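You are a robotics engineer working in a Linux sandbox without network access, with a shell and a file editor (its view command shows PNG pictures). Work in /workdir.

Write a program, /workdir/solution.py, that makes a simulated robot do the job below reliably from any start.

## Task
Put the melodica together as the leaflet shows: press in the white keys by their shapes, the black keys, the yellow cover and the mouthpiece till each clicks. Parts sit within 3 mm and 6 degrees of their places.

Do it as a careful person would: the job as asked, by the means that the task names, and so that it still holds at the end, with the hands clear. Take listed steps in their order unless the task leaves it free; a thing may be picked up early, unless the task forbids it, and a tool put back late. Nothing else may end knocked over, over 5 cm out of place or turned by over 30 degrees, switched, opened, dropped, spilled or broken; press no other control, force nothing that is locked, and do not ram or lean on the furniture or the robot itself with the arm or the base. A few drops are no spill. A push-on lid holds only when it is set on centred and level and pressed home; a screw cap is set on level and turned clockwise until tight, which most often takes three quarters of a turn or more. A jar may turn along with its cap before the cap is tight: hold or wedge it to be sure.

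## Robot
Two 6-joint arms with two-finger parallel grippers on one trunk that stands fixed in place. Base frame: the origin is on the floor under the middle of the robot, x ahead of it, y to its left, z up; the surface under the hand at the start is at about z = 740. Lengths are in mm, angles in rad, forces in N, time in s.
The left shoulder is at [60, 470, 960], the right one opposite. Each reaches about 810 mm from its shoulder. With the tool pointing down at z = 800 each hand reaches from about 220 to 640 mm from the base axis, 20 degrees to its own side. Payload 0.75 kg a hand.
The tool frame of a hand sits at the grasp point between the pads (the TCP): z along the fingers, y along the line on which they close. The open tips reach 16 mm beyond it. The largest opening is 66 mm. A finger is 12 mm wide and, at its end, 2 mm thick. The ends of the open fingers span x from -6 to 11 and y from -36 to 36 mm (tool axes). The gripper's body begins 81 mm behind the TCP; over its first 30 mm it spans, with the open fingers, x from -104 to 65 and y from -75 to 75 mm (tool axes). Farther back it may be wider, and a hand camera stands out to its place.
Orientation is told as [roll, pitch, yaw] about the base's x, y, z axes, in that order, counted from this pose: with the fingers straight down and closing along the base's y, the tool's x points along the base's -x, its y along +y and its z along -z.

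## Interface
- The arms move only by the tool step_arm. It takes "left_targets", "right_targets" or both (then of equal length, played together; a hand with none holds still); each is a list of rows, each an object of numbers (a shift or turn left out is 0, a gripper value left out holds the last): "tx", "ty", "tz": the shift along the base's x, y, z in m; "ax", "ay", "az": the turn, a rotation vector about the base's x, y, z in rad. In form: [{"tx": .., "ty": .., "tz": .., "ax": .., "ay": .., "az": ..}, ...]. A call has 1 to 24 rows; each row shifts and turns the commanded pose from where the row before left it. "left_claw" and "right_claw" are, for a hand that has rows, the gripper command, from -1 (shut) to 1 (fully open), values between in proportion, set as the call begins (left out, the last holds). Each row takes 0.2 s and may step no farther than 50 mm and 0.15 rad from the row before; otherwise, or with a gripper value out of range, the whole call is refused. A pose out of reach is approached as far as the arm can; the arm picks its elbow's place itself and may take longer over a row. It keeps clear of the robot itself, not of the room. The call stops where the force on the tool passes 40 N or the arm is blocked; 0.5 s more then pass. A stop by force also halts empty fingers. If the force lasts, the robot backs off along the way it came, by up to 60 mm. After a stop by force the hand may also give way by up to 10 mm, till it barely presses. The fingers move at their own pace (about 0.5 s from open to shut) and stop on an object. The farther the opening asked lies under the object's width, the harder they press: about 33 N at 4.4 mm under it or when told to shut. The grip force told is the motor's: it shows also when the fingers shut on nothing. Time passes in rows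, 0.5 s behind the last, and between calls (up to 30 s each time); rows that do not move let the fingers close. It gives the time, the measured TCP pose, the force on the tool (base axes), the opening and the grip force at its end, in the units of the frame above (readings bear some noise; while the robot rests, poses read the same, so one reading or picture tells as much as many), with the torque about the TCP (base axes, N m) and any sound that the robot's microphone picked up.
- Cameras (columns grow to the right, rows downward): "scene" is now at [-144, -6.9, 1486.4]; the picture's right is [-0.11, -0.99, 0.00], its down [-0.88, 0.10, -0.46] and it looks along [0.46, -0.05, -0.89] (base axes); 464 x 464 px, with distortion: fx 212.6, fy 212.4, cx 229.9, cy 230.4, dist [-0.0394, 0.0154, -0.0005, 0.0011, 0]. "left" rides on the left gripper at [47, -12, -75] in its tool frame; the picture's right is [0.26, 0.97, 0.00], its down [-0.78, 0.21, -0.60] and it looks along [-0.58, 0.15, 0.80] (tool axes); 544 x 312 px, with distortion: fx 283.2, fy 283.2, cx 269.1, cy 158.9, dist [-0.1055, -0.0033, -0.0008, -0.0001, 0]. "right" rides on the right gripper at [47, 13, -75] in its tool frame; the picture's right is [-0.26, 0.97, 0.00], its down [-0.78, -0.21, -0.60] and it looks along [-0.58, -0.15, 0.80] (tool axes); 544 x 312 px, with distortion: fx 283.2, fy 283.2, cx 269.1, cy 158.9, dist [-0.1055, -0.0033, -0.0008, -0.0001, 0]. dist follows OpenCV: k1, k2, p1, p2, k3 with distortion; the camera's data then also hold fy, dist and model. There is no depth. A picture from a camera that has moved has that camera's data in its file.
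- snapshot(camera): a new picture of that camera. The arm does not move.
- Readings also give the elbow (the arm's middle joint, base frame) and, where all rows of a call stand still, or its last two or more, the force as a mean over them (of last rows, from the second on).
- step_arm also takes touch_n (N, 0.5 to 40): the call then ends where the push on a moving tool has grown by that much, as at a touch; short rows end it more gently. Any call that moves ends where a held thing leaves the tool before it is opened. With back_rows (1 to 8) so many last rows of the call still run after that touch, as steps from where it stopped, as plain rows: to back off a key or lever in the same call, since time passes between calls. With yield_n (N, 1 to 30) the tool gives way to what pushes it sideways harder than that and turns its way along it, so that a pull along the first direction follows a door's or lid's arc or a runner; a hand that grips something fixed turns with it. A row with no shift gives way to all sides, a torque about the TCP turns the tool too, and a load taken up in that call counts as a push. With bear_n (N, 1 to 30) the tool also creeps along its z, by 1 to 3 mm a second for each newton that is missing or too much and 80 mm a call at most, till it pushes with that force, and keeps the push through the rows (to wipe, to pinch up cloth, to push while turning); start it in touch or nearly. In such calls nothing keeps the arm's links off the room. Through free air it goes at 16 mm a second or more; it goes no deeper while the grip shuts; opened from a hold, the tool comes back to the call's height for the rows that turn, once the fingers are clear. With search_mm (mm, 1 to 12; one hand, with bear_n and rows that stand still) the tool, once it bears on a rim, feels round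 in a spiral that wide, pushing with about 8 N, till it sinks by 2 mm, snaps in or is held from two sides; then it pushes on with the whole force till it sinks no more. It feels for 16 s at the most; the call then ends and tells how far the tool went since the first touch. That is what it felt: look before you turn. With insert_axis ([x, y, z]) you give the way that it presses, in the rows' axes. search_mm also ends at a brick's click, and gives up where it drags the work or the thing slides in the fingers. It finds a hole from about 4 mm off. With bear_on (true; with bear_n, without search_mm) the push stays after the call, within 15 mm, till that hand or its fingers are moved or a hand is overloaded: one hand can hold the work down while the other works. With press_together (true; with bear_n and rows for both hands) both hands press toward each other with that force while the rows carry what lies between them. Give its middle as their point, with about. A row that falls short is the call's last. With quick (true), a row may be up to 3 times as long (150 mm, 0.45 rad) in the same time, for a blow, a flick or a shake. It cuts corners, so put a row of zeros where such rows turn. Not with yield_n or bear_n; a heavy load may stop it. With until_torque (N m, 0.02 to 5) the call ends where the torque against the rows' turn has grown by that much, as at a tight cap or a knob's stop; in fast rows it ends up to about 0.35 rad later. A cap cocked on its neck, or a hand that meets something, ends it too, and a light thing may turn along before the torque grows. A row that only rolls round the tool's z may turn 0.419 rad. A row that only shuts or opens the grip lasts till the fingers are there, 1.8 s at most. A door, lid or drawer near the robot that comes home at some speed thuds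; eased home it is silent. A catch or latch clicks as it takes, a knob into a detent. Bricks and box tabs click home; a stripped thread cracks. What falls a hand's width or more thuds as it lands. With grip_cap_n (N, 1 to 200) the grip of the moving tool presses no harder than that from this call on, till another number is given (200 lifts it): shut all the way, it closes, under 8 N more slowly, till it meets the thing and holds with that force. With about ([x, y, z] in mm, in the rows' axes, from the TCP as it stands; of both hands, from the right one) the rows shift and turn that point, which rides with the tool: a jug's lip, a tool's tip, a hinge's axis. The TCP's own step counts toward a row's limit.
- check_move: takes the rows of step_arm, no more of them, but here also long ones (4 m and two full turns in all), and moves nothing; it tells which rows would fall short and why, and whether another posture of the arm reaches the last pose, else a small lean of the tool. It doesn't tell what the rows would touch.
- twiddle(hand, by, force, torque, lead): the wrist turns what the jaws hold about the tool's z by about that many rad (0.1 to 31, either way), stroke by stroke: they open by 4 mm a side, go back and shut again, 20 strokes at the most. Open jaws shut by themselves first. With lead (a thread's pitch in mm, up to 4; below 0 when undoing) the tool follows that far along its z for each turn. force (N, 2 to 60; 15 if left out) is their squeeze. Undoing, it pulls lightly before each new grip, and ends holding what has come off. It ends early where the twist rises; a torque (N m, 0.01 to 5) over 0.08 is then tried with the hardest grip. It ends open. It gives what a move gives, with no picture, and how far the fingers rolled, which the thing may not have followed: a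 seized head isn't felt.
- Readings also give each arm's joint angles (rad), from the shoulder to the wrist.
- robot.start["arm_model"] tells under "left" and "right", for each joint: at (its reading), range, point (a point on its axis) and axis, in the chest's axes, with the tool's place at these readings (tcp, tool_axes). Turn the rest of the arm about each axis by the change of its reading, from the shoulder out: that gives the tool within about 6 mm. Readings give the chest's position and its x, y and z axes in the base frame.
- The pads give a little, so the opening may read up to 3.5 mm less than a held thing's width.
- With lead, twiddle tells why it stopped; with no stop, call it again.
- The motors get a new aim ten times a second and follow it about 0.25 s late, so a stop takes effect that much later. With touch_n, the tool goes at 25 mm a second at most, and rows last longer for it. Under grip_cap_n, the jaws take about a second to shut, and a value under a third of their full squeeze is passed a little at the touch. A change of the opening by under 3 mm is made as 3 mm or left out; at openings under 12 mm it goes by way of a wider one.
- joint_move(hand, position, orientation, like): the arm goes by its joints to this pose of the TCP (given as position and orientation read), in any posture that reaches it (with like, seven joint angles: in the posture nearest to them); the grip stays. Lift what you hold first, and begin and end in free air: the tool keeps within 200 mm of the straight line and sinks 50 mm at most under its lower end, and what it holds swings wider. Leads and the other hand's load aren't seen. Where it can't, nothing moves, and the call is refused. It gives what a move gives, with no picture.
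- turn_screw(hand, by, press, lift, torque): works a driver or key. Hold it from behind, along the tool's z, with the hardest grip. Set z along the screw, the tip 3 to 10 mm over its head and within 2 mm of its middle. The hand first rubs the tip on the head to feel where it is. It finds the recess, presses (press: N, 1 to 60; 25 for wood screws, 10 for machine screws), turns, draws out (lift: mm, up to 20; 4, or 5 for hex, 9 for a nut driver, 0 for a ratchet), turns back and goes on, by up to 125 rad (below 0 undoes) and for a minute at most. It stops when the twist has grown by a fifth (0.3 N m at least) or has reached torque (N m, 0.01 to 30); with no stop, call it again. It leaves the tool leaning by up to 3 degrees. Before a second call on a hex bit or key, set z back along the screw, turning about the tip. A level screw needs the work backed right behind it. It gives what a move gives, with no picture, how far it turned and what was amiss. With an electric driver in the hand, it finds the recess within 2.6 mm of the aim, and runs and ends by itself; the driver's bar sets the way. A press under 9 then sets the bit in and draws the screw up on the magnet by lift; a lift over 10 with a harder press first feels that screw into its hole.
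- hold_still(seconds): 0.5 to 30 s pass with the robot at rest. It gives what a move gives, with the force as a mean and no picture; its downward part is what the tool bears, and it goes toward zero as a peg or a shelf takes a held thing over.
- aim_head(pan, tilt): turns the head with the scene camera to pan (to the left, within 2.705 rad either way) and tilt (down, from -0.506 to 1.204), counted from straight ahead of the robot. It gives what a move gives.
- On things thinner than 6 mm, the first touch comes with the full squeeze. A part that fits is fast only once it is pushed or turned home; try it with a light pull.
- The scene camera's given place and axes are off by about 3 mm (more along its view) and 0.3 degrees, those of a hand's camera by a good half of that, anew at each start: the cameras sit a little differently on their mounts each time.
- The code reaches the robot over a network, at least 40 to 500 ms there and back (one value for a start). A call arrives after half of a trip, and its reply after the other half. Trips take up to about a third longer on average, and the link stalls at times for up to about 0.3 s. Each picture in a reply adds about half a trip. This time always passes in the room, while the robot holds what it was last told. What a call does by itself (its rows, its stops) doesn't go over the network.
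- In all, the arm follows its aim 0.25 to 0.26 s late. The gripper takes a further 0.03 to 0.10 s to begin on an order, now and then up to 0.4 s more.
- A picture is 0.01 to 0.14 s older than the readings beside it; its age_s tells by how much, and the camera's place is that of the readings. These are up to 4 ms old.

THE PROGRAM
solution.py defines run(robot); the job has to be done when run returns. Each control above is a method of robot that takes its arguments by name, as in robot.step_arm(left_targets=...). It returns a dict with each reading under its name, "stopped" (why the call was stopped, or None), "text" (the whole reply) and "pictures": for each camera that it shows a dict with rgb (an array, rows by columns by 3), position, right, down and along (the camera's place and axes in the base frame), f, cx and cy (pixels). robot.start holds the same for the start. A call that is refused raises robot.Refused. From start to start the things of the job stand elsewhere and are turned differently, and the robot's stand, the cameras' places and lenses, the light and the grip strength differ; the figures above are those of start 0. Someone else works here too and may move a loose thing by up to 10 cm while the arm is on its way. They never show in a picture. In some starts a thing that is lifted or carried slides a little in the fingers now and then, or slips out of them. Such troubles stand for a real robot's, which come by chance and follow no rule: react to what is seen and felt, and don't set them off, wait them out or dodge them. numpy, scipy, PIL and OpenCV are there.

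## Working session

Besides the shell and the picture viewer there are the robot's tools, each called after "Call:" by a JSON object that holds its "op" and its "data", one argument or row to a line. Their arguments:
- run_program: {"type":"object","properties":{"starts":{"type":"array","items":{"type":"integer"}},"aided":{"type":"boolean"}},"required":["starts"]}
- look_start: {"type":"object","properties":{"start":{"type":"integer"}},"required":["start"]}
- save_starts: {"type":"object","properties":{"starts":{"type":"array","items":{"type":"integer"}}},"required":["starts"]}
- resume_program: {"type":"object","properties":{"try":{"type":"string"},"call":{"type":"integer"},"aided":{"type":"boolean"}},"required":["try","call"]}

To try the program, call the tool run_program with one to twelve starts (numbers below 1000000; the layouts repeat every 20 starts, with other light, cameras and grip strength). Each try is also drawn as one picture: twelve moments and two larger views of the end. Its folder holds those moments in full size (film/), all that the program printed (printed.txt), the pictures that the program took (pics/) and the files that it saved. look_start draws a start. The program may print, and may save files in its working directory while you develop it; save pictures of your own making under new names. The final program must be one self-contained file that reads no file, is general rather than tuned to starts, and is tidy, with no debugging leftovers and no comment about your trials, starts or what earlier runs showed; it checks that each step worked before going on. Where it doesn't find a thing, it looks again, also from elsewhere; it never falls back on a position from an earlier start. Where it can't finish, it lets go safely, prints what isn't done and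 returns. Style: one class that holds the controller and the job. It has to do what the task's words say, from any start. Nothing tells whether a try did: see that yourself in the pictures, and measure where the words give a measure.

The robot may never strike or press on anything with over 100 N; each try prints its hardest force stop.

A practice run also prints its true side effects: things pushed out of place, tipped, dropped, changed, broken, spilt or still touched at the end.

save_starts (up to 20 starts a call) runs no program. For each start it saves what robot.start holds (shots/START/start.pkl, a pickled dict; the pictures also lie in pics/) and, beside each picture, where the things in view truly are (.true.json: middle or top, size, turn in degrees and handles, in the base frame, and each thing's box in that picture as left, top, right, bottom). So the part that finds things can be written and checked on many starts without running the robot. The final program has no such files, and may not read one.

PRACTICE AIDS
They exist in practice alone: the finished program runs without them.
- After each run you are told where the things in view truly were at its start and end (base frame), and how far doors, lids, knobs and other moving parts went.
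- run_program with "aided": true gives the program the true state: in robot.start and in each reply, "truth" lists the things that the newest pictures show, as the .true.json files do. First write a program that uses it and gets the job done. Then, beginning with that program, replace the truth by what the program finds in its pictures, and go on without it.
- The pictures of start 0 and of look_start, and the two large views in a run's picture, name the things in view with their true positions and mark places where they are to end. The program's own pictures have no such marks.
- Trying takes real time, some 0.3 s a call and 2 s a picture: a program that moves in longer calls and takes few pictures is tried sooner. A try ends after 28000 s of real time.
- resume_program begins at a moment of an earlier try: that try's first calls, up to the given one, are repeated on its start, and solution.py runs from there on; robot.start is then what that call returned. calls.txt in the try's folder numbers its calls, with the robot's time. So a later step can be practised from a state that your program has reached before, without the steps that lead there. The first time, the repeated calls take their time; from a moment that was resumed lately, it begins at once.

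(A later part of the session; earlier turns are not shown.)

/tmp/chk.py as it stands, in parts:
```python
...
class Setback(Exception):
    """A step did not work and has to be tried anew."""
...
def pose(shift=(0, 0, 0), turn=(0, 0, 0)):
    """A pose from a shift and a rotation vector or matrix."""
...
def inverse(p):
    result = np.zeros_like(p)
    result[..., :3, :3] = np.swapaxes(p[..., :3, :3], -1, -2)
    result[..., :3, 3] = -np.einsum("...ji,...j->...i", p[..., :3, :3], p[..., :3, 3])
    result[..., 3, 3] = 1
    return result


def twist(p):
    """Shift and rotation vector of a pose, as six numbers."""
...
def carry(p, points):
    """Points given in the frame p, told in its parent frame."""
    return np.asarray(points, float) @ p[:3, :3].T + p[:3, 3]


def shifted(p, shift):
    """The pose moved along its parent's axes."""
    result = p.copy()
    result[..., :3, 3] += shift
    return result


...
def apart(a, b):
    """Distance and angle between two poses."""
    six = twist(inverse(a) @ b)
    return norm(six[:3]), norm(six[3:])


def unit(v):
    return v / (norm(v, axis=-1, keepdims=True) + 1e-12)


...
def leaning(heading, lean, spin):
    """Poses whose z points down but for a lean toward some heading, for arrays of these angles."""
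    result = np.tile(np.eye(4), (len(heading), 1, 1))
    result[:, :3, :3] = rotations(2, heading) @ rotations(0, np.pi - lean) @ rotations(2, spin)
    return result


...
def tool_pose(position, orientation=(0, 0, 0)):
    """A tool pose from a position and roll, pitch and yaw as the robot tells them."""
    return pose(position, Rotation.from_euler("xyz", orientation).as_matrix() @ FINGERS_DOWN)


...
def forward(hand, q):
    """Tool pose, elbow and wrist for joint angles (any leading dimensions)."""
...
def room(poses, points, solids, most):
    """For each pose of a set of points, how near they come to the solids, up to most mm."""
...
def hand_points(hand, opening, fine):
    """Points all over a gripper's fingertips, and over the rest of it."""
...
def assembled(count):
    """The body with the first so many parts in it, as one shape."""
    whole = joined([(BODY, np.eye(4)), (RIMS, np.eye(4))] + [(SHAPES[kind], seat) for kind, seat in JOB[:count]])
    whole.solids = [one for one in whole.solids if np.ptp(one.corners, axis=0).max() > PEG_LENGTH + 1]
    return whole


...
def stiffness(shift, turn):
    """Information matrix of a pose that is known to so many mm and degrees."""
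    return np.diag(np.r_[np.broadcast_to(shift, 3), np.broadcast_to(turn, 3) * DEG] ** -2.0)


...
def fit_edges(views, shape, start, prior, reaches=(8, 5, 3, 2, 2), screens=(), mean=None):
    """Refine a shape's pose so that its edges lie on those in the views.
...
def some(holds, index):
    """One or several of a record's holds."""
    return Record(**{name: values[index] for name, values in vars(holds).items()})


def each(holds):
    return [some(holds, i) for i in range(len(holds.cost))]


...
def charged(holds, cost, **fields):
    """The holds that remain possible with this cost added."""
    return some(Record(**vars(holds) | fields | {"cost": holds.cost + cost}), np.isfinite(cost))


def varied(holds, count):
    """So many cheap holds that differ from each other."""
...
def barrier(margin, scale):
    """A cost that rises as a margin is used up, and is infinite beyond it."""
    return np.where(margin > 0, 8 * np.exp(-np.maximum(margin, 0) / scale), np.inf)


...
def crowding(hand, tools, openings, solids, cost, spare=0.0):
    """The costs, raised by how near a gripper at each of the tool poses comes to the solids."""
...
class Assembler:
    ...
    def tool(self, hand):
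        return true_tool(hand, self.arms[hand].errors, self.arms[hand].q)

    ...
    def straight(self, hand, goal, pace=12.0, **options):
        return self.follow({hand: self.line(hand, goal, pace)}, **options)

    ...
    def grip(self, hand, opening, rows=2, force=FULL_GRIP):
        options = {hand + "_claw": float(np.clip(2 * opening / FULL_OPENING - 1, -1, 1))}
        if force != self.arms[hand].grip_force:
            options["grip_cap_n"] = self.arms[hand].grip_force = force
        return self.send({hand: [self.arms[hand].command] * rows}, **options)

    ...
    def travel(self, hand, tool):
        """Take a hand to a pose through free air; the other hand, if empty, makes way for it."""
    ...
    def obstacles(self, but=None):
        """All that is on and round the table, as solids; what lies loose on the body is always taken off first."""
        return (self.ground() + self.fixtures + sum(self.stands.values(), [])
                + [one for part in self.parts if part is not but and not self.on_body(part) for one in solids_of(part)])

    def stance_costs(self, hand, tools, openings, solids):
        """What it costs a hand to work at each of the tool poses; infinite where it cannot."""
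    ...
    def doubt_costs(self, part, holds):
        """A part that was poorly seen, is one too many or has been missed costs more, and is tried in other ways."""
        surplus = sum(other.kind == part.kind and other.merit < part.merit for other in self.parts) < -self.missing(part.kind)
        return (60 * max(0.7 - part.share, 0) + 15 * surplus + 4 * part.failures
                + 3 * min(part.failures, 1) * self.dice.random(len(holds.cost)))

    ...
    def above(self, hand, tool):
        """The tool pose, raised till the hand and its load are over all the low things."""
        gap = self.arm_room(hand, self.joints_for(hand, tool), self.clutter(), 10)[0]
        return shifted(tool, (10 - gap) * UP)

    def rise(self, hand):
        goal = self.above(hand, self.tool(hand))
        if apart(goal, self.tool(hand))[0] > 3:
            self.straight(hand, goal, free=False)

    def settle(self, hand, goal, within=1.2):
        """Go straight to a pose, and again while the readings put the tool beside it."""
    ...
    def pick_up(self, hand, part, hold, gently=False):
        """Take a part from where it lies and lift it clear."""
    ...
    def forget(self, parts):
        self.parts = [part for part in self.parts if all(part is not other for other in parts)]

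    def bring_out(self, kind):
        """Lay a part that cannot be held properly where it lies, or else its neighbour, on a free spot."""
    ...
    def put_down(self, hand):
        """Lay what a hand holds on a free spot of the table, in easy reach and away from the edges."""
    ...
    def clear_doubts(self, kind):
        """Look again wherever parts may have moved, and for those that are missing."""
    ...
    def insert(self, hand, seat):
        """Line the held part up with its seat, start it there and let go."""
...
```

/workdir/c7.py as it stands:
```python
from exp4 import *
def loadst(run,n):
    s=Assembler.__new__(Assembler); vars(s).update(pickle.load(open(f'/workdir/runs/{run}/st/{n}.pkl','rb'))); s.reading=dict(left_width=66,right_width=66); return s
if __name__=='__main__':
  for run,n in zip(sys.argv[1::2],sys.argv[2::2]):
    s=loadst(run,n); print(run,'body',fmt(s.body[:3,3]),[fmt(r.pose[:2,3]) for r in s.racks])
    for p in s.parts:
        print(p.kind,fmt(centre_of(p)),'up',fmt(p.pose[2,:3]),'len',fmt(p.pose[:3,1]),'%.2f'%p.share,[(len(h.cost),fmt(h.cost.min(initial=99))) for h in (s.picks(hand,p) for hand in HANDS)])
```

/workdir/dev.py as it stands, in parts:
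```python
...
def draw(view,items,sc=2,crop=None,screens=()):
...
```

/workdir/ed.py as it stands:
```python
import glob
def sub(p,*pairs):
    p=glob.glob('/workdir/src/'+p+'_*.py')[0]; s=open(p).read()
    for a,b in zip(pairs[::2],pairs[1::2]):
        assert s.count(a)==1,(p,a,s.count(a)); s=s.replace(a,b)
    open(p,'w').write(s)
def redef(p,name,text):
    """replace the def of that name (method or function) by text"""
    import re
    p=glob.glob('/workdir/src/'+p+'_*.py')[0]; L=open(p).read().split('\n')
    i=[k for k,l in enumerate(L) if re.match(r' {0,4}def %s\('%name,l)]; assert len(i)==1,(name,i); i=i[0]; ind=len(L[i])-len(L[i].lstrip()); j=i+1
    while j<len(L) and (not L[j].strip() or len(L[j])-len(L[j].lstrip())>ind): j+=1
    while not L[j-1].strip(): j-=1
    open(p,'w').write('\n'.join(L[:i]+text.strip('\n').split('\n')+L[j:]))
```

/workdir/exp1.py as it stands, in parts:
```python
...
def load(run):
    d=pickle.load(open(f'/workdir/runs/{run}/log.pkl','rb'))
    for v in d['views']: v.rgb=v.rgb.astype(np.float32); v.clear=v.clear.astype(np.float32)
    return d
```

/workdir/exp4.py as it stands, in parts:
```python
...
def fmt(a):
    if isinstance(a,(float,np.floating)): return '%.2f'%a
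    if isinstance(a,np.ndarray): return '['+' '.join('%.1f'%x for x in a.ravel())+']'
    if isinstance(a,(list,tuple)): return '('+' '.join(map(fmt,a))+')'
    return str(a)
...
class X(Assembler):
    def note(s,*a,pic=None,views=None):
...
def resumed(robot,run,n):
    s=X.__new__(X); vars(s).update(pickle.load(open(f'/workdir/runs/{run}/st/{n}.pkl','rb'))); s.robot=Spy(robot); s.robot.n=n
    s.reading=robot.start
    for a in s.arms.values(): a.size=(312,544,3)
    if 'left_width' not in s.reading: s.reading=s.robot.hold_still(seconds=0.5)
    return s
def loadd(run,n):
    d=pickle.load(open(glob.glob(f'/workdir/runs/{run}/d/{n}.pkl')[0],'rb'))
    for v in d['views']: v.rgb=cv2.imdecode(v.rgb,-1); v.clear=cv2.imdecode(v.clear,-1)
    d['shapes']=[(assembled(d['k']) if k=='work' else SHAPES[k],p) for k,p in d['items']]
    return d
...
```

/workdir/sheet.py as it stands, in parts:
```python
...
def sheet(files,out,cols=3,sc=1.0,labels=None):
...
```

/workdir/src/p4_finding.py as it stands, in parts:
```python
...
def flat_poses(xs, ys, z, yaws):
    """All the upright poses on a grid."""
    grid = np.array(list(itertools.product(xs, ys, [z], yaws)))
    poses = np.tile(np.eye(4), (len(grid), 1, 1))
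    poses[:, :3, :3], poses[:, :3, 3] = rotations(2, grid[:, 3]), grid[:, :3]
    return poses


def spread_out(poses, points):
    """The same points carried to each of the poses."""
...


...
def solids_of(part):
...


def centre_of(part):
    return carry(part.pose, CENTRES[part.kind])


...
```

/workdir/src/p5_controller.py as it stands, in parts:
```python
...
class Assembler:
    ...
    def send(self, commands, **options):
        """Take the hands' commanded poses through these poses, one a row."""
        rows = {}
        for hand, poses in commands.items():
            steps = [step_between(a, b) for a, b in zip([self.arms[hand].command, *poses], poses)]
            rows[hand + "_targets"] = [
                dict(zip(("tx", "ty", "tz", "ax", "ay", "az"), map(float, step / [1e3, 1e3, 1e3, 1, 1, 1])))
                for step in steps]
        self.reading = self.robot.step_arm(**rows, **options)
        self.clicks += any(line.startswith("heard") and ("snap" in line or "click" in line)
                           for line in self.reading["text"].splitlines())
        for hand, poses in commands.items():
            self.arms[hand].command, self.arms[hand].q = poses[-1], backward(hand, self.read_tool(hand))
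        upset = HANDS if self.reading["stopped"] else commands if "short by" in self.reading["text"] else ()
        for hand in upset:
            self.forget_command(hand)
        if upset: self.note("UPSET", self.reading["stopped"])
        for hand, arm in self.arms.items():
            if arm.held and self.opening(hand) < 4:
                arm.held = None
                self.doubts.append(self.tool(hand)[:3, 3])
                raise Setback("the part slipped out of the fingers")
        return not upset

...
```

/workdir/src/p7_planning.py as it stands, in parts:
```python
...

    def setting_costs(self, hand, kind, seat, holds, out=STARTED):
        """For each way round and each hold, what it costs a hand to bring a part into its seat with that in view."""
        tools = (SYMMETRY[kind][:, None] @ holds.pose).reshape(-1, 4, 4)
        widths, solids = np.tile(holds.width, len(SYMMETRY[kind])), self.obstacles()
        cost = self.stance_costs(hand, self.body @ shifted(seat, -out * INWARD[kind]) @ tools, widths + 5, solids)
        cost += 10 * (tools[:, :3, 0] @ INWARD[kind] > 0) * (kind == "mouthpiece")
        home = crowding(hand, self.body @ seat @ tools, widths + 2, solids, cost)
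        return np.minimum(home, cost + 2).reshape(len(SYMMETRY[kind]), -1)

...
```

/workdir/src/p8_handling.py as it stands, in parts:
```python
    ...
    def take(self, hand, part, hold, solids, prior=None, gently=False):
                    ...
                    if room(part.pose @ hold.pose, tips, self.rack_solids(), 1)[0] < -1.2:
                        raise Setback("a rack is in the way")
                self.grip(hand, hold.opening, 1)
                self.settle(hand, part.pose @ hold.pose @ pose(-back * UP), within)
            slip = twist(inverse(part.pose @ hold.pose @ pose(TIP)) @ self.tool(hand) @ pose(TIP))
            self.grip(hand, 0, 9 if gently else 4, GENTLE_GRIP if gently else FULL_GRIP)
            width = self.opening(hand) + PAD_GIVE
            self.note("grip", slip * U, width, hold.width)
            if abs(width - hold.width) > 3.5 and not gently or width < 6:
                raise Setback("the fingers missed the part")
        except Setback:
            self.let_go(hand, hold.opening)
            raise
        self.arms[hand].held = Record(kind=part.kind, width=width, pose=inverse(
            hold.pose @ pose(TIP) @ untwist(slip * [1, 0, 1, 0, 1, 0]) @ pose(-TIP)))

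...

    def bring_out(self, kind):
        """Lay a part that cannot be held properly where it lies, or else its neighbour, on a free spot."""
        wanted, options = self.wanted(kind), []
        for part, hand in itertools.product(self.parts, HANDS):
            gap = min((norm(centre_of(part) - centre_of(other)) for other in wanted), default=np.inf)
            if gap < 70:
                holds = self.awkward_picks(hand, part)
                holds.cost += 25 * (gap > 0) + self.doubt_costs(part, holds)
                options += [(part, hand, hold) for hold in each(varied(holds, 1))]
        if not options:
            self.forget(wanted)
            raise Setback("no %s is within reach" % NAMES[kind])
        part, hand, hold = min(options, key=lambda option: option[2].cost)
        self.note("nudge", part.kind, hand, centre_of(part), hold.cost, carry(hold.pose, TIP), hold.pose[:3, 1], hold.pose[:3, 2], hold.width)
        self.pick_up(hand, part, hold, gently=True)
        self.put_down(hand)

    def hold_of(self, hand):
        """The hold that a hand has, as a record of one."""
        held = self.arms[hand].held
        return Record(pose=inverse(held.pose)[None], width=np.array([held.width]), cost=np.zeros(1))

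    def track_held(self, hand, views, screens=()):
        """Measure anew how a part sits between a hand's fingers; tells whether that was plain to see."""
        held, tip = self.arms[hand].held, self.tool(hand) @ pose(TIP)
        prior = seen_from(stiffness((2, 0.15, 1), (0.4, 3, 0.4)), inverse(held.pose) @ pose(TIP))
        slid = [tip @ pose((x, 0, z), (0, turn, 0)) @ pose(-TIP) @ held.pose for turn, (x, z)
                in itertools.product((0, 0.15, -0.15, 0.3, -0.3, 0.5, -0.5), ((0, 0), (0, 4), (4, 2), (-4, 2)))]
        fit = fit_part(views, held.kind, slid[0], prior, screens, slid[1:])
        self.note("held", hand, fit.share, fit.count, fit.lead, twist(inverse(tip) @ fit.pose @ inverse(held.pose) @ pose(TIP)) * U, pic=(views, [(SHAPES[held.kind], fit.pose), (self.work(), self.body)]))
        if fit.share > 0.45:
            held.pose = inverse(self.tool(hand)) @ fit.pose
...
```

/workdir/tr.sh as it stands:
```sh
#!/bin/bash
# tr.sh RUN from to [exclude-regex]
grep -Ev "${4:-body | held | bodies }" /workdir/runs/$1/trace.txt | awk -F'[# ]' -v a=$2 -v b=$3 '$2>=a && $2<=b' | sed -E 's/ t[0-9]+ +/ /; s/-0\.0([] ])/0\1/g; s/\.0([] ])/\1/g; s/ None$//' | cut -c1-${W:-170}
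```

View /workdir/v/a.png

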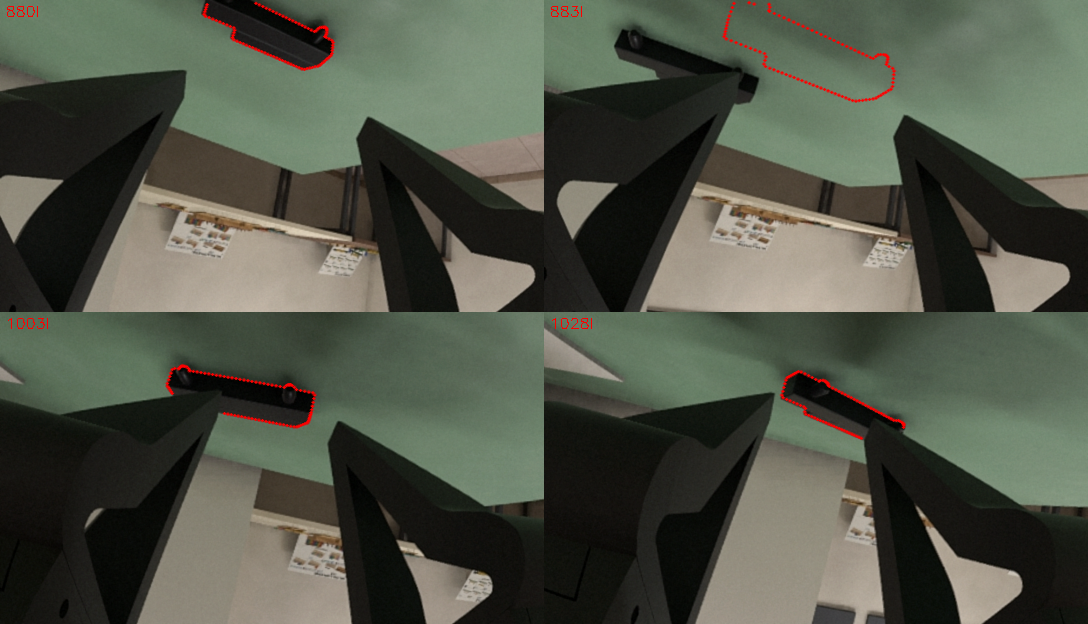

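```bash
cd /workdir && cat > e_.py <<'E'
from ed import *
sub('p7','''    def setting_costs(self''','''    def rakes(self, hand, part):
        """Strokes that draw a far part toward an arm: the fingertips' pose on the table behind it, and the pull."""
        centre, points = centre_of(part), carry(part.pose, SHAPES[part.kind].points[::3])
        outward = (centre - SHOULDER[hand]) * [1, 1, 0]
        opening = round(min(np.ptp(points @ np.cross(UP, unit(outward))) / 2 - 4, 50))
        turn, lean, spin, behind, length = np.array(list(itertools.product(
            np.linspace(-0.5, 0.5, 5), np.linspace(0, 1, 11), (-1, 1), range(8, 70, 4), (50, 80, 110)))).T
        heading = np.arctan2(outward[1], outward[0]) + turn
        away = np.c_[np.cos(heading), np.sin(heading), 0 * heading]
        tools = shifted(leaning(heading + np.pi / 2, lean, spin * np.pi / 2), centre + away * behind[:, None]) @ pose(-TIP)
        tools[:, 2, 3] += self.table + 1 - spread_out(tools, hand_points(hand, opening, True)[0])[..., 2].min(1)
        pulls, others = -away * length[:, None], self.obstacles(part)[1:]
        cost = (self.stance_costs(hand, tools, opening, self.obstacles()[1:]) + behind / 10 + 4 * turn ** 2 + 400 / length
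                + np.where(norm(outward) > 620, 0, np.inf))
        for share in (0.25, 0.5, 0.75, 1):
            cost = crowding(hand, shifted(tools, share * pulls), opening, others, cost)
            free = np.flatnonzero(np.isfinite(cost))
            cost[free] += barrier(room([pose(share * pull) for pull in pulls[free]], points, others, 20), 5) / 4
        return charged(Record(pose=tools, pull=pulls, opening=np.full(len(tools), opening), cost=0), cost)

    def setting_costs(self''')
redef('p8','bring_out','''    def bring_out(self, kind):
        """Draw a part that cannot be held properly where it lies nearer, or lay it or its neighbour on a free spot."""
        wanted, options = self.wanted(kind), []
        for part, hand in itertools.product(self.parts, HANDS):
            gap = min((norm(centre_of(part) - centre_of(other)) for other in wanted), default=np.inf)
            for plan, action in ((self.awkward_picks, self.move_aside), (self.rakes, self.rake))[:2 * (gap < 70)]:
                ways = plan(hand, part)
                ways.cost += 25 * (gap > 0) + self.doubt_costs(part, ways)
                options += [(action, hand, part, way) for way in each(varied(ways, 1))]
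        if not options:
            self.forget(wanted)
            raise Setback("no %s is within reach" % NAMES[kind])
        action, hand, part, way = min(options, key=lambda option: option[3].cost)
        self.note("nudge", action.__name__, part.kind, hand, centre_of(part), [o[3].cost for o in options], carry(way.pose, TIP), way.pose[:3, 1], way.pose[:3, 2])
        action(hand, part, way)

    def move_aside(self, hand, part, hold):
        self.pick_up(hand, part, hold, gently=True)
        self.put_down(hand)

    def rake(self, hand, part, stroke):
        part.failures += 1
        self.doubts.append(centre_of(part) + stroke.pull / 2)
        self.grip(hand, stroke.opening, 1)
        self.travel(hand, self.above(hand, stroke.pose))
        self.settle(hand, shifted(stroke.pose, 25 * UP), 3)
        self.settle(hand, stroke.pose, 2)
        self.straight(hand, shifted(stroke.pose, stroke.pull), 7, free=False)
        self.straight(hand, shifted(self.tool(hand), 8 * (UP - unit(stroke.pull))), free=False)
        self.rise(hand)
''')
sub('p8','and not gently or width < 6:','and not gently or width < 4:')
sub('p5','if arm.held and self.opening(hand) < 4:','if arm.held and self.opening(hand) < 2.5:')
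E
PYTHONPATH=. python e_.py; cat > r1.py <<'E'
from c7 import *
for run,n in (('035_start76',997),('035_start76',877),('035_start76',774),('028_start7',917),('031_start19',1154)):
  s=loadst(run,n)
  for p in s.parts:
    if p.kind=='black' and p.pose[0,3]>600:
      t=time.time(); R=s.rakes('left',p); print(run,fmt(centre_of(p)),fmt(p.pose[:3,1]),len(R.cost),'%.1fs'%(time.time()-t),[fmt((h.cost,carry(h.pose,TIP),h.pose[:3,2],h.pose[:3,0],h.pull,h.opening)) for h in each(varied(R,1))]); t=time.time(); print(len(s.rakes('right',p).cost),time.time()-t)
E
python r1.py
```

```text
035_start76 [765.1 309.2 743.8] [0.2 -1.0 -0.0] 0 0.5s []
0 0.44493651390075684
035_start76 [711.0 344.7 743.0] [0.2 -1.0 0.0] 398 0.6s ['(14.06 [734.6 340.1 744.9] [0.6 -0.1 -0.8] [-0.8 0.2 -0.6] [-78.6 15.1 0.0] 29)']
0 0.43570470809936523
035_start76 [696.7 250.4 743.6] [-0.8 -0.6 0.0] 33 0.5s ['(20.94 [723.4 232.8 745.3] [0.5 -0.4 -0.8] [-0.6 0.4 -0.6] [-41.8 27.5 0.0] 27)']
0 0.4296889305114746
035_start76 [711.0 344.7 743.0] [0.2 -1.0 0.0] 393 0.5s ['(14.07 [734.6 340.1 744.9] [0.6 -0.1 -0.8] [-0.8 0.2 -0.6] [-78.6 15.1 0.0] 29)']
0 0.41708874702453613
035_start76 [696.7 250.4 743.6] [-0.8 -0.6 0.0] 14 0.4s ['(21.63 [715.6 229.7 745.3] [0.4 -0.5 -0.8] [-0.5 0.6 -0.6] [-53.9 59.1 0.0] 27)']
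0 0.3420085906982422
035_start76 [619.1 229.3 746.4] [-0.1 1.0 -0.0] 0 0.5s []
0 0.3953995704650879
028_start7 [704.1 300.9 748.0] [0.3 -0.9 -0.1] 0 0.4s []
0 0.39858317375183105
031_start19 [696.0 202.7 743.7] [-0.1 1.0 -0.0] 4 0.4s ['(42.72 [731.6 197.4 745.9] [0.8 -0.1 -0.5] [-0.5 0.1 -0.8] [-49.5 7.4 0.0] 28)']
0 0.45496106147766113
```

```bash
cd /workdir && python -c "
import pickle,glob
d=pickle.load(open(sorted(glob.glob('shots/*/start.pkl'))[0],'rb'))
m=d['arm_model']['left']; print(m if not isinstance(m,dict) else {k:([j['range'] for j in v] if k=='joints' else '') for k,v in m.items()})" | cut -c1-600; sed -n 143,185p src/p1_geometry.py
```

```text
{'at': '', 'range': '', 'point': '', 'axis': '', 'slides': '', 'tcp': '', 'tool_axes': ''}

def forward(hand, q):
    """Tool pose, elbow and wrist for joint angles (any leading dimensions)."""
    q = np.asarray(q, float)
    swing = rotations(2, q[..., 0])
    fore = swing @ rotations(1, q[..., 1] + q[..., 2])
    elbow = SHOULDER[hand] + UPPER_ARM * (swing @ rotations(1, q[..., 1] + ELBOW_SKEW))[..., 2]
    wrist = elbow + FOREARM * fore[..., 2]
    tool = np.zeros(q.shape[:-1] + (4, 4))
    tool[..., :3, :3] = (fore @ rotations(2, q[..., 3]) @ rotations(1, q[..., 4])
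                         @ rotations(2, q[..., 5]))
    tool[..., :3, 3] = wrist + HAND_LENGTH * tool[..., :3, 2]
    tool[..., 3, 3] = 1
    return tool, elbow, wrist


def backward(hand, tool):
    """Joint angles for tool poses, elbow up and wrist bent down."""
    reach = tool[..., :3, 3] - HAND_LENGTH * tool[..., :3, 2] - SHOULDER[hand]
    q = np.zeros(tool.shape[:-2] + (6,))
    q[..., 0] = np.arctan2(reach[..., 1], reach[..., 0])
    cosine = ((reach ** 2).sum(-1) - UPPER_ARM ** 2 - FOREARM ** 2) / (2 * UPPER_ARM * FOREARM)
    bend = np.arccos(np.clip(cosine, -1, 1))
    q[..., 1] = (np.arctan2(norm(reach[..., :2], axis=-1), reach[..., 2]) - ELBOW_SKEW
                 - np.arctan2(FOREARM * np.sin(bend), UPPER_ARM + FOREARM * np.cos(bend)))
    q[..., 2] = bend + ELBOW_SKEW
    fore = rotations(2, q[..., 0]) @ rotations(1, q[..., 1] + q[..., 2])
    rest = np.swapaxes(fore, -1, -2) @ tool[..., :3, :3]
    q[..., 3] = np.arctan2(rest[..., 1, 2], rest[..., 0, 2])
    q[..., 4] = np.arccos(np.clip(rest[..., 2, 2], -1, 1))
    q[..., 5] = np.arctan2(rest[..., 2, 1], -rest[..., 2, 0])
    return q


def joint_room(q):
    """How far the joints are from their nearest limit; below zero out of reach."""
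    return np.minimum(q - JOINT_LOW, JOINT_HIGH - q).min(-1)


def weight_torque(q):
    """About what the arm's own weight asks of each joint, in N m."""
    fore = q[..., 1] + q[..., 2]
    s, c = np.sin(fore), np.cos(fore)
```

```bash
cd /workdir && python -c "
import pickle,glob
d=pickle.load(open(sorted(glob.glob('shots/*/start.pkl'))[0],'rb'))
print(d['arm_model']['left']['range'])"; cat > e_.py <<'E'
from ed import *
redef('p7','rakes','''    def rakes(self, hand, part):
        """Strokes that draw a far part toward an arm: the fingertips' pose behind it or else on it, and the pull."""
        centre, points = centre_of(part), carry(part.pose, SHAPES[part.kind].points[::3])
        outward = (centre - SHOULDER[hand]) * [1, 1, 0]
        opening = round(np.clip(np.ptp(points @ np.cross(UP, unit(outward))) / 2 - 10, 0, 50))
        turn, lean, spin, behind, length = np.array(list(itertools.product(
            np.linspace(-0.6, 0.6, 7), np.linspace(0, 1.2, 9), (-1, 1), range(-4, 60, 4), (35, 70, 105)))).T
        heading = np.arctan2(outward[1], outward[0]) + turn
        away, tips = np.c_[np.cos(heading), np.sin(heading), 0 * heading], hand_points(hand, opening, True)[0]
        tools = shifted(leaning(heading + np.pi / 2, lean, spin * np.pi / 2), centre + away * behind[:, None]) @ pose(-TIP)
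        tools[:, 2, 3] += self.table + 1 - spread_out(tools, tips)[..., 2].min(1)
        raised = np.zeros(len(tools))
        for _ in range(12):
            raised += 1.5 * (room(shifted(tools, np.outer(raised, UP)), tips, solids_of(part)[:2], 1) < 0)
        tools, pulls = shifted(tools, np.outer(raised, UP)), -away * length[:, None]
        others = self.obstacles(part)[1:]
        cost = self.stance_costs(hand, tools, opening, others) + np.abs(behind - 10) / 10 + raised + 4 * turn ** 2 + 400 / length
        cost[(norm(outward) < 620) | (behind < 8) & (raised < 8)] = np.inf
        for share in (0.25, 0.5, 0.75, 1):
            cost = crowding(hand, shifted(tools, share * pulls), opening, others, cost)
            free = np.flatnonzero(np.isfinite(cost))
            cost[free] += barrier(room([pose(share * pull) for pull in pulls[free]], points, others, 20), 5) / 4
        return charged(Record(pose=tools, pull=pulls, raised=raised, opening=np.full(len(tools), opening), cost=0), cost)
''')
redef('p8','rake','''    def rake(self, hand, part, stroke):
        """Draw the fingertips along the table; where they ride on the part, the arm's give presses them on it."""
        part.failures += 1
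        self.doubts.append(centre_of(part) + stroke.pull / 2)
        self.grip(hand, stroke.opening, 1)
        self.travel(hand, self.above(hand, stroke.pose))
        self.settle(hand, shifted(stroke.pose, 20 * UP), 2)
        self.settle(hand, shifted(stroke.pose, 3 * UP))
        for share in (0.03, 1):
            self.straight(hand, shifted(stroke.pose, share * stroke.pull - stroke.raised * UP), 6, free=False)
        self.straight(hand, shifted(self.tool(hand), 20 * UP), 6, free=False)
        self.rise(hand)
''')
E
PYTHONPATH=. python e_.py; python r1.py
```

```text
[[-3.05433, 3.05433], [-1.81514, 1.22173], [0.0, 0.0], [0.03491, 3.10669], [-3.05433, 3.05433], [-1.8326, 2.19911], [-3.05433, 3.05433]]
035_start76 [765.1 309.2 743.8] [0.2 -1.0 -0.0] 36 0.8s ['(23.74 [761.2 310.1 754.6] [0.7 -0.2 -0.7] [-0.7 0.2 -0.7] [-102.4 23.3 0.0] 22)']
0 0.7473700046539307
035_start76 [711.0 344.7 743.0] [0.2 -1.0 0.0] 957 0.8s ['(12.04 [730.7 340.9 744.9] [0.6 -0.1 -0.8] [-0.8 0.2 -0.6] [-68.7 13.2 0.0] 23)']
0 0.6460061073303223
035_start76 [696.7 250.4 743.6] [-0.8 -0.6 0.0] 215 0.9s ['(17.21 [714.5 234.4 747.1] [0.5 -0.5 -0.7] [-0.5 0.5 -0.7] [-52.1 46.8 0.0] 21)']
0 0.7125508785247803
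035_start76 [711.0 344.7 743.0] [0.2 -1.0 0.0] 956 0.8s ['(12.03 [730.7 340.9 744.9] [0.6 -0.1 -0.8] [-0.8 0.2 -0.6] [-68.7 13.2 0.0] 23)']
0 0.6365461349487305
035_start76 [696.7 250.4 743.6] [-0.8 -0.6 0.0] 180 0.8s ['(18.51 [714.5 234.4 747.1] [0.5 -0.5 -0.7] [-0.5 0.5 -0.7] [-52.1 46.8 0.0] 21)']
0 0.6769750118255615
035_start76 [619.1 229.3 746.4] [-0.1 1.0 -0.0] 0 0.8s []
0 0.6997420787811279
028_start7 [704.1 300.9 748.0] [0.3 -0.9 -0.1] 0 1.0s []
0 0.9198076725006104
031_start19 [696.0 202.7 743.7] [-0.1 1.0 -0.0] 405 0.7s ['(18.33 [721.8 191.8 746.5] [0.6 -0.3 -0.7] [-0.7 0.3 -0.7] [-96.8 40.7 0.0] 22)']
0 0.6748051643371582
```

```bash
cd /workdir && cat > solution.py <<'E'
import sys; sys.path.insert(0,'/workdir')
from exp4 import *
def run(robot):
    s=resumed(robot,'035_start76',997)
    for h in HANDS: s.rise(h)
    for _ in range(2):
        p=s.wanted('black')[0]; R=s.rakes('left',p)
        if not len(R.cost): break
        w=some(R,R.cost.argmin()); s.note('rake',centre_of(p),carry(w.pose,TIP),w.pull,w.raised); s.rake('left',p,w); s.clear_doubts('black')
    print(open('trace.txt').read())
E
```

```text
(no output)
```

Call:
{"op": "resume_program", "data": {
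  "try": "035_start76",
  "call": 997
}}

```text
start 76: the program ran to its end; ended at 1695 s after 44 calls; force stops 0; side effects: none; picture: runs/036_start76/film.png
truly, at the start (base frame, mm): melodica body middle [493.0, -29.0, 758.0], turned 73.0 degrees; white melodica key middle [392.0, -413.0, 758.0], turned -88.0 degrees; white melodica key middle [388.0, -278.0, 758.0], turned -88.0 degrees; white melodica key middle [530.0, -364.0, 758.0], turned -88.0 degrees; white melodica key middle [496.0, -564.0, 750.0], turned 4.0 degrees; white melodica key middle [389.0, -323.0, 758.0], turned -88.0 degrees; white melodica key middle [532.0, -409.0, 758.0], turned -88.0 degrees; white melodica key middle [556.0, -272.0, 758.0], turned -96.0 degrees; white melodica key middle [391.0, -368.0, 758.0], turned -88.0 degrees; white melodica key middle [591.0, -509.0, 751.0], turned -88.0 degrees; white melodica key middle [529.0, -319.0, 758.0], turned -88.0 degrees; black melodica key middle [476.0, 426.0, 745.0], turned -23.0 degrees; black melodica key middle [472.0, 287.0, 763.0], turned -92.0 degrees; black melodica key middle [470.0, 242.0, 763.0], turned -92.0 degrees; black melodica key middle [469.0, 197.0, 763.0], turned -92.0 degrees; black melodica key middle [690.0, 245.0, 745.0], turned -50.0 degrees
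truly, at the end (base frame, mm): melodica body middle [479.0, -35.0, 758.0], turned 75.0 degrees; white melodica key middle [499.0, 16.0, 766.0], turned 75.0 degrees; white melodica key middle [483.0, -47.0, 766.0], turned 75.0 degrees; white melodica key middle [472.0, -88.0, 766.0], turned 75.0 degrees; white melodica key middle [461.0, -130.0, 766.0], turned 75.0 degrees; white melodica key middle [466.0, -109.0, 766.0], turned 75.0 degrees; white melodica key middle [505.0, 37.0, 766.0], turned 75.0 degrees; white melodica key middle [494.0, -5.0, 766.0], turned 75.0 degrees; white melodica key middle [477.0, -68.0, 766.0], turned 75.0 degrees; white melodica key middle [488.0, -26.0, 766.0], turned 75.0 degrees; white melodica key middle [510.0, 57.0, 765.0], turned 75.0 degrees; black melodica key middle [463.0, -31.0, 770.0], turned 75.0 degrees; black melodica key middle [458.0, -51.0, 771.0], turned 75.0 degrees; black melodica key middle [447.0, -93.0, 770.0], turned 75.0 degrees; black melodica key middle [442.0, -114.0, 770.0], turned 75.0 degrees; black melodica key middle [480.0, 32.0, 770.0], turned 75.0 degrees
#997 t1609 rake [765.1 309.2 743.8] [761.2 310.1 754.6] [-102.4 23.3 0.0] 9.00
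#1021 t1653 rack 1 0.91 693 [1.4 -1.2 -0.0]
#1021 t1653 about [713.9 320.9 754.9] (black [752.5 314.3 743.3] 0.93)
#1021 t1653 rake [752.5 314.3 743.3] [760.3 312.5 753.1] [-102.4 23.0 0.0] 7.50
#1041 t1695 rack 1 0.92 995 [0.0 0.3 0.0]
#1041 t1695 about [701.3 325.8 754.9] (black [730.1 317.8 743.3] 0.94)
```

```bash
cd /workdir && grep -E "^#|left_position|left_ft|stopped|short" runs/036_start76/texts.txt | sed -n 1,200p | paste -s | sed 's/#/\n#/g' | sed -E 's/left_//g; s/\t/ /g' | awk 'NR<=11 || (NR>=26 && NR<=35)' | cut -c1-150; grep -n "def stance_costs" -B1 -A3 src/p7_planning.py | head -3; ls runs/036_start76/film
```

```text
#998 step_arm {'targets': 1, 'claw': -0.33333333333333337} position: [477.6, 37.0, 842.0] ft_force: [8.6, -10.0, -4.1] 
#999 step_arm {'targets': 12, 'quick': True} position: [752.9, 310.3, 816.2] ft_force: [-14.3, 2.3, 3.9] 
#1000 step_arm {'targets': 4} position: [751.1, 310.3, 791.7] ft_force: [2.8, -0.1, 4.3] 
#1001 step_arm {'targets': 3} position: [750.4, 311.1, 772.7] ft_force: [-17.5, 4.5, 5.5] 
#1002 step_arm {'targets': 2} position: [750.3, 310.7, 772.7] ft_force: [-14.5, 3.3, 4.3] 
#1003 step_arm {'targets': 2} position: [750.3, 310.8, 772.7] ft_force: [-14.8, 3.2, 3.8] 
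#1004 step_arm {'targets': 2} position: [751.9, 311.0, 774.1] ft_force: [-8.8, 2.5, 3.2] 
#1005 step_arm {'targets': 4} position: [752.1, 311.6, 769.8] ft_force: [10.1, -2.7, 7.2] 
#1006 step_arm {'targets': 19} position: [650.4, 336.5, 761.0] ft_force: [13.3, -2.3, -8.7] 
#1007 step_arm {'targets': 5} position: [651.2, 337.1, 780.0] ft_force: [11.2, -2.7, -9.6] 
#1022 step_arm {'targets': 1, 'claw': -0.33333333333333337} position: [623.0, 401.5, 893.4] ft_force: [8.9, 1.5, -6.0] 
#1023 step_arm {'targets': 17, 'quick': True} position: [751.5, 312.4, 815.1] ft_force: [-20.9, 4.6, 3.2] 
#1024 step_arm {'targets': 4} position: [750.5, 312.3, 790.4] ft_force: [-4.4, -0.2, 4.7] 
#1025 step_arm {'targets': 3} position: [749.7, 312.5, 771.9] ft_force: [-16.5, 3.6, 5.8] 
#1026 step_arm {'targets': 3} position: [750.9, 312.3, 770.2] ft_force: [3.1, -0.3, 6.7] 
#1027 step_arm {'targets': 19} position: [649.0, 341.3, 760.8] ft_force: [12.8, -2.5, -8.2] 
#1028 step_arm {'targets': 5} position: [652.4, 340.7, 783.3] ft_force: [13.4, -2.1, -9.1] 
#1029 step_arm {'targets': 4} position: [652.5, 342.4, 812.9] ft_force: [10.8, -1.8, -7.5] 
#1030 step_arm {'targets': 1, 'claw': 1.0} position: [651.8, 342.2, 812.3] ft_force: [12.5, -3.5, -7.0] 
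#1031 step_arm {'targets': 15, 'quick': True} position: [635.2, 371.1, 921.8] ft_force: [11.8, -1.4, -5.5] 
8-
9:    def stance_costs(self, hand, tools, openings, solids):
10-        """What it costs a hand to work at each of the tool poses; infinite where it cannot."""
00_0s.png
01_54s.png
02_96s.png
03_157s.png
04_278s.png
05_392s.png
06_604s.png
07_788s.png
08_972s.png
09_1196s.png
10_1403s.png
11_1695s.png
```

```bash
cd /workdir && W=200 ./tr.sh 035_start50 785 822 ' bodies | held ' | tail -22;  grep -h inspect runs/03[25]*/trace.txt | awk '{printf "%.1f\n",$4}' | sort | uniq -c | tr '\n' ' '; grep -n "def fit_edges" -A32 src/p3_vision.py; grep -n "def end_evidence" -A45 src/p3_vision.py
```

```text
#786 line 17.73 0.70 12.23
#787 line 10.94 0.77 7.50
#790 body 0.76 [0 1.1 0.2 0.1 0 -0.3]
#790 off [8.9 9] 0.43 [0 -0.4 9 0.2 -0.4 0.3]
#791 push 7 0 [0.2 0.1 -4.9]
#793 body 0.76 [0.7 0.4 0.3 0.1 0 -0.2]
#793 off [3.8 4.6] 0.40 [0 0.3 4.2 1 -0.7 0.4]
#797 body 0.78 [0.6 0.1 0.1 0.1 -0.1 -0.1]
#797 inspect 0.93 93 4.46 0.18 [-0.1 0 4.2 0.6 -0.1 0.1]
#803 push 12 1 [1.6 0.6 -4.5]
#808 body 0.43 [-1.6 0.9 0 0.1 0 0.1]
#808 inspect 0.60 116 8.27 0.94 [-0.6 -0.1 8.2 -0.1 -0.1 -0.8]
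#813 push 12 0 [0.6 -0.1 -2]
#814 push 17 0 [1.7 -0.5 -6.6]
#815 push 23 0 [0.8 -0.3 -7]
#816 push 29 0 [0.8 -0.3 -6.9]
#817 UPSET stopped in row 6 (right hand): the force on the tool passed its limit at 44 N (the readings are from after the stop); the commanded pose is now the measured one
#817 push 35 0 [1.8 0.2 -7] stopped in row 6 (right hand): the force on the tool passed its limit at 44 N (the readings are from after the stop); the commanded pose is now the measured one
#822 body 0.79 [0.9 0.2 0.3 0 0 0]
#822 inspect 0.82 98 0.14 0.20 [0.1 0.1 0.1 0.2 0 -0.2]
#822 MARK 13 cpu 92.05
#822 PICK black left [597 490.4 741.9] [1 0 0] 12.28 ([0.8 8.4 10.3] [-1 0 0]) ([0 -24 13.1] [0 0.5 -0.9])
      2 0.1       1 0.3       1 0.4       6 0.5       6 0.6      29 0.7      81 0.8     137 0.9      26 1.0 179:def fit_edges(views, shape, start, prior, reaches=(8, 5, 3, 2, 2), screens=(), mean=None):
180-    """Refine a shape's pose so that its edges lie on those in the views.
181-
182-    The prior, an information matrix in the shape's axes, pulls toward mean
183-    (the start if left out). The result's share tells how much of the visible
184-    outline was found where the pose has it. Each of several views may be off
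185-    by a pixel or so against the others.
186-    """
187-    p, mean = start, start if mean is None else mean
188-    information, count, share = prior, 0, 0.0
189-    for reach in reaches:
190-        found = [edge_equations(view, shape, p, reach, screens) for view in views]
191-        rows, offset, weight = (np.concatenate([getattr(one, name) for one in found])
192-                                for name in ("rows", "offset", "weight"))
193-        count = len(offset)
194-        if count < 8:
195-            return Record(pose=p, share=0.0, count=count, information=prior)
196-        rows = np.hstack([rows, block_diag(*[one.edges.normal for one in found])])
197-        known = block_diag(prior, np.eye(2 * len(views)) * (6 if len(views) > 1 else 1e6))
198-        drift = np.r_[twist(inverse(mean) @ p), np.zeros(2 * len(views))]
199-        step = np.zeros(len(drift))
200-        for scale in np.maximum(reach * np.array([0.6, 0.4, 0.25, 0.2]), 0.4):
201-            trust = weight / (1 + ((offset - rows @ step) / scale) ** 2) ** 2 / max(scale, 0.6) ** 2
202-            information = known + rows.T @ (rows * trust[:, None])
203-            step = np.linalg.solve(information, rows.T @ (trust * offset) - known @ drift)
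204-        p = p @ untwist(step[:6])
205-        share = np.mean((weight > 0) * np.exp(-0.5 * ((offset - rows @ step) / 0.9) ** 2))
206-    return Record(pose=p, share=share, count=count, information=information[:6, :6])
207-
208-
209-def end_evidence(views, kind, p, screens):
210-    """How well a part's ends, shoulders and pegs show where the pose has them."""
211-    total = 0.0
209:def end_evidence(views, kind, p, screens):
210-    """How well a part's ends, shoulders and pegs show where the pose has them."""
211-    total = 0.0
212-    for view in views:
213-        found = edge_equations(view, shaded(kind, True), p, 3, screens)
214-        slope = np.abs(found.edges.slope[:, LENGTHWISE[kind]])
215-        hit = np.sqrt(found.weight) * np.exp(-0.5 * found.offset ** 2 / (0.6 ** 2 + (0.4 * slope) ** 2))
216-        total += np.minimum(slope / 0.8, 1) @ (hit - 0.15)
217-    return total
218-
219-
220-def fit_part(views, kind, expected, prior, screens=(), other_starts=()):
221-    """A part's pose from near by. Its long edges fit wherever it lies along them, so that is
222-    searched by itself; the result's lead tells how clearly the place beats all others."""
223-    def fit_from(start):
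224-        return max((fit_edges(views, shaded(kind), start, prior, reaches, screens)
225-                    for reaches in ((12, 8, 5, 3, 2), (5, 3, 2))), key=lambda fit: fit.share)
226-
227-    first = best = fit_from(expected)
228-    for start in other_starts:
229-        if best.share > 0.7:
230-            break
231-        fit = fit_from(start)
232-        if fit.share > max(first.share + 0.12, best.share) and fit.count > 0.6 * first.count:
233-            best = fit
234-    axis, shifts = np.eye(3)[LENGTHWISE[kind]], np.arange(-22, 23) * 0.7
235-    moved = shifts - (inverse(best.pose) @ expected)[:3, 3] @ axis
236-    scores = np.array([end_evidence(views, kind, best.pose @ pose(shift * axis), screens) for shift in shifts])
237-    scores += 2.5 * np.exp(-0.5 * (moved / 2.5) ** 2)
238-    shift = shifts[scores.argmax()]
239-    if abs(shift) > 1:
240-        best = fit_edges(views, shaded(kind), best.pose @ pose(shift * axis), prior, (3, 2, 2), screens)
241-    best.lead = scores.max() - scores[np.abs(shifts - shift) > 2.5].max()
242-    return best
243-
244-
245-# ---------------------------------------------------------------- the hole plate
246-
247-def dark_spots(view):
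248-    """Centres of the small dark spots that lie on an even, pale ground."""
249-    grey = view.rgb.mean(2)
250-    ground = cv2.morphologyEx(cv2.GaussianBlur(grey, (0, 0), 1), cv2.MORPH_CLOSE, np.ones((27, 27)))
251-    count, labels, stats, _ = cv2.connectedComponentsWithStats((grey < 0.66 * ground).astype(np.uint8))
252-    height, width = grey.shape
253-    spots = []
254-    for i in range(1, count):
```

```bash
cd /workdir && W=200 ./tr.sh 035_start50 797 809 'xx' | grep bod; cat > z3.py <<'E'
from exp4 import *
ims=[];lab=[]
for n in sys.argv[2:]:
    d=loadd(sys.argv[1],n)
    for v in d['views']: ims.append(draw(v,d['shapes'][:1]+[(assembled(d['k']),d['body'])],1.3)); lab.append(n+v.hand[0])
sheet(ims,'v/a.png',2,1,lab)
E
python z3.py 035_start50 808; grep -h " body " runs/035*/trace.txt | awk '{printf "%.1f\n",$4}' | sort | uniq -c | tr '\n' ' '
```

```text
#797 body 0.78 [0.6 0.1 0.1 0.1 -0.1 -0.1]
#797 bodies ((0.83 1172) (0.77 1350)) [1.8 1.2 1.2 0.1 -0.2 -0.1]
#808 body 0.43 [-1.6 0.9 0 0.1 0 0.1]
#808 bodies ((0.79 873) (0.16 1090)) [-1.4 -0.2 -0.5 0 0 0]
      2 0.0       1 0.4       5 0.5      15 0.6      91 0.7     427 0.8      70 0.9       1 1.0 
```

View /workdir/v/a.png

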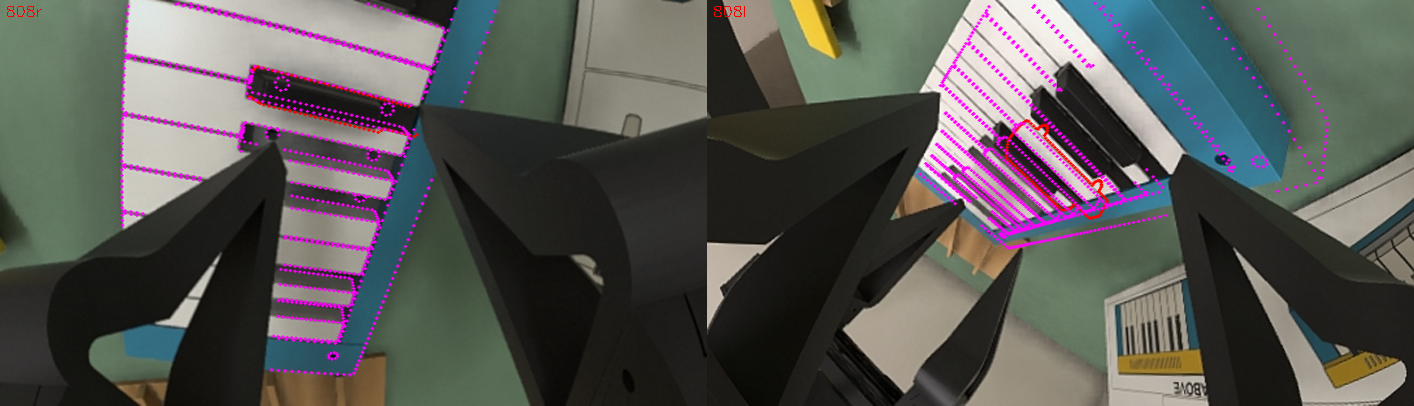

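```bash
cd /workdir && awk '/^#805 /,/^#810 /' runs/035_start50/texts.txt | grep -E "^#|time_s|left_pos|left_ori|left_joint|short|stopped|ran|row" | cut -c1-200; ls runs/035_start50/pics | wc -l; ls runs/035_start50/pics | tail -4; cat > a1.py <<'E'
from exp4 import *
import re
for run in sys.argv[1:]:
    T=open(f'runs/{run}/texts.txt').read().split('\n#')
    last={}; R={}
    for t in T:
        n=int(t.lstrip('#').split()[0]); 
        for h in HANDS:
            m=re.search(h+r'_position: (\[.*?\])\n'+h+r'_orientation: (\[.*?\])',t)
            if m: last[h]=(n,tool_pose(eval(m[1]),eval(m[2])))
        m=re.search(r"snapshot {'camera': '(left|right)'",t)
        if m: R[n]=(m[1],last[m[1]])
    out=[]
    for f in glob.glob(f'runs/{run}/d/*.pkl'):
        n=int(f.split('/')[-1][:-4]); d=pickle.load(open(f,'rb'))
        if len(d['views'])>2: continue
        for k,v in enumerate(d['views'][::-1]):
            if n-k in R and R[n-k][0]==v.hand:
                a=apart(forward(v.hand,v.q)[0],R[n-k][1][1]); out.append((round(a[0]+150*a[1],1),n-k,v.hand[0],n-k-R[n-k][1][0]))
    out.sort(); print(run,len(out),np.percentile([o[0] for o in out],(50,90,97)),[tuple(map(str,o)) for o in out[-4:]])
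E
python a1.py 035_start50 035_start46 035_start49 035_start64 035_start76 | tr -d "'"
```

```text
#805 step_arm {'right_targets': 2, 'right_claw': 0.21212121212121215}
time_s: 1158.8
left_position: [451.7, 243.5, 928.7]
left_orientation: [-0.208, 0.356, 0.999]
left_joint angles: [0.358, 0.297, 0.0, 1.677, 0.443, 1.073, 1.197]
#806 step_arm {'left_targets': 14, 'quick': True}
time_s: 1162.3
left_position: [501.1, 75.3, 852.7]
left_orientation: [-0.51, -0.447, -1.283]
left_joint angles: [0.522, 1.091, 0.0, 0.599, 0.66, 1.539, -0.93]
#807 snapshot {'camera': 'right'}
#808 snapshot {'camera': 'left'}
#809 step_arm {'right_targets': 1, 'right_claw': -1.0}
time_s: 1165.1
left_position: [501.2, 75.3, 852.7]
left_orientation: [-0.51, -0.447, -1.281]
left_joint angles: [0.522, 1.091, 0.0, 0.599, 0.66, 1.539, -0.93]
#810 step_arm {'right_targets': 4, 'quick': True}
844
992_right.json
992_right.png
993_left.json
993_left.png
035_start50 306 [0.7  1.05 1.2 ] [(1.4, 644, r, 1), (1.6, 287, l, 1), (1.6, 634, l, 2), (2.0, 1154, l, 1)]
035_start46 339 [0.7 1.  1.1] [(1.6, 364, r, 1), (1.7, 643, r, 2), (2.6, 1192, l, 2), (3.0, 538, r, 1)]
035_start49 344 [0.8 1.2 1.4] [(1.8, 838, l, 2), (1.8, 931, r, 1), (1.9, 301, r, 1), (1.9, 340, l, 2)]
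035_start64 321 [0.7 0.9 1.1] [(1.3, 802, r, 1), (1.4, 284, r, 1), (1.4, 496, l, 1), (1.5, 367, l, 2)]
035_start76 294 [0.7 1.  1.2] [(1.3, 554, r, 2), (1.4, 655, l, 2), (1.5, 516, r, 1), (1.5, 717, l, 1)]
```

```bash
cd /workdir && cat > z4.py <<'E'
from exp4 import *
d=loadd('035_start50',808); v=d['views'][1]; W=assembled(d['k']+1)
F=[fit_edges([v],W,p,stiffness(10,3),(14,9,5,3,2)) for p in d['body']@flat_poses(np.arange(-25,26,7),np.arange(-21,22,7),0,[0])]
F.sort(key=lambda f:-f.share)
for f in F[:3]: print(f.share,twist(inverse(d['body'])@f.pose)*U)
v=d['views'][0]
F=[fit_edges([v],W,p,stiffness(10,3),(14,9,5,3,2)) for p in d['body']@flat_poses(np.arange(-25,26,7),np.arange(-21,22,7),0,[0])]
F.sort(key=lambda f:-f.share)
for f in F[:12:3]: print(f.share,twist(inverse(d['body'])@f.pose)*U)
E
python z4.py; grep -H " bodies " runs/03[25]*/trace.txt | tr -d '()' | awk '($4<0.45&&$5>100)||($6<0.45&&$7>100){print}' | cut -c1-120
```

```text
0.8719332209218886 [12.03 -8.13  0.73  0.22 -0.3  -0.57]
0.8718593420286287 [12.03 -8.13  0.73  0.22 -0.3  -0.57]
0.8717244879391486 [12.03 -8.13  0.73  0.22 -0.3  -0.57]
0.8391751720007494 [ 0.2  -0.1  -0.23 -0.09 -0.24 -0.  ]
0.8382335363755384 [ 0.2  -0.1  -0.23 -0.09 -0.24 -0.  ]
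0.585465194014088 [ 0.22 16.72 -0.27 -0.47 -0.32 -0.03]
0.5816675472253302 [ 0.22 17.05 -0.27 -0.5  -0.32 -0.05]
runs/032_start42/trace.txt:#1036 t1489 bodies 0.60 682 0.42 1050 [0.1 0.5 0.3 -0.1 0.0 0.1]
runs/032_start42/trace.txt:#1053 t1518 bodies 0.37 159 0.54 577 [-0.2 0.2 -0.2 -0.0 -0.0 -0.0]
runs/032_start42/trace.txt:#1079 t1557 bodies 0.44 357 0.45 602 [0.0 -0.3 -0.2 -0.0 0.0 -0.0]
runs/032_start59/trace.txt:#1187 t1921 bodies 0.40 440 0.48 796 [0.6 0.0 0.1 -0.0 0.0 -0.0]
runs/035_start50/trace.txt:#581 t870 bodies 0.03 595 0.85 1001 [-0.1 0.3 0.6 0.1 -0.1 0.0]
runs/035_start50/trace.txt:#808 t1162 bodies 0.79 873 0.16 1090 [-1.4 -0.2 -0.5 -0.0 0.0 0.0]
```

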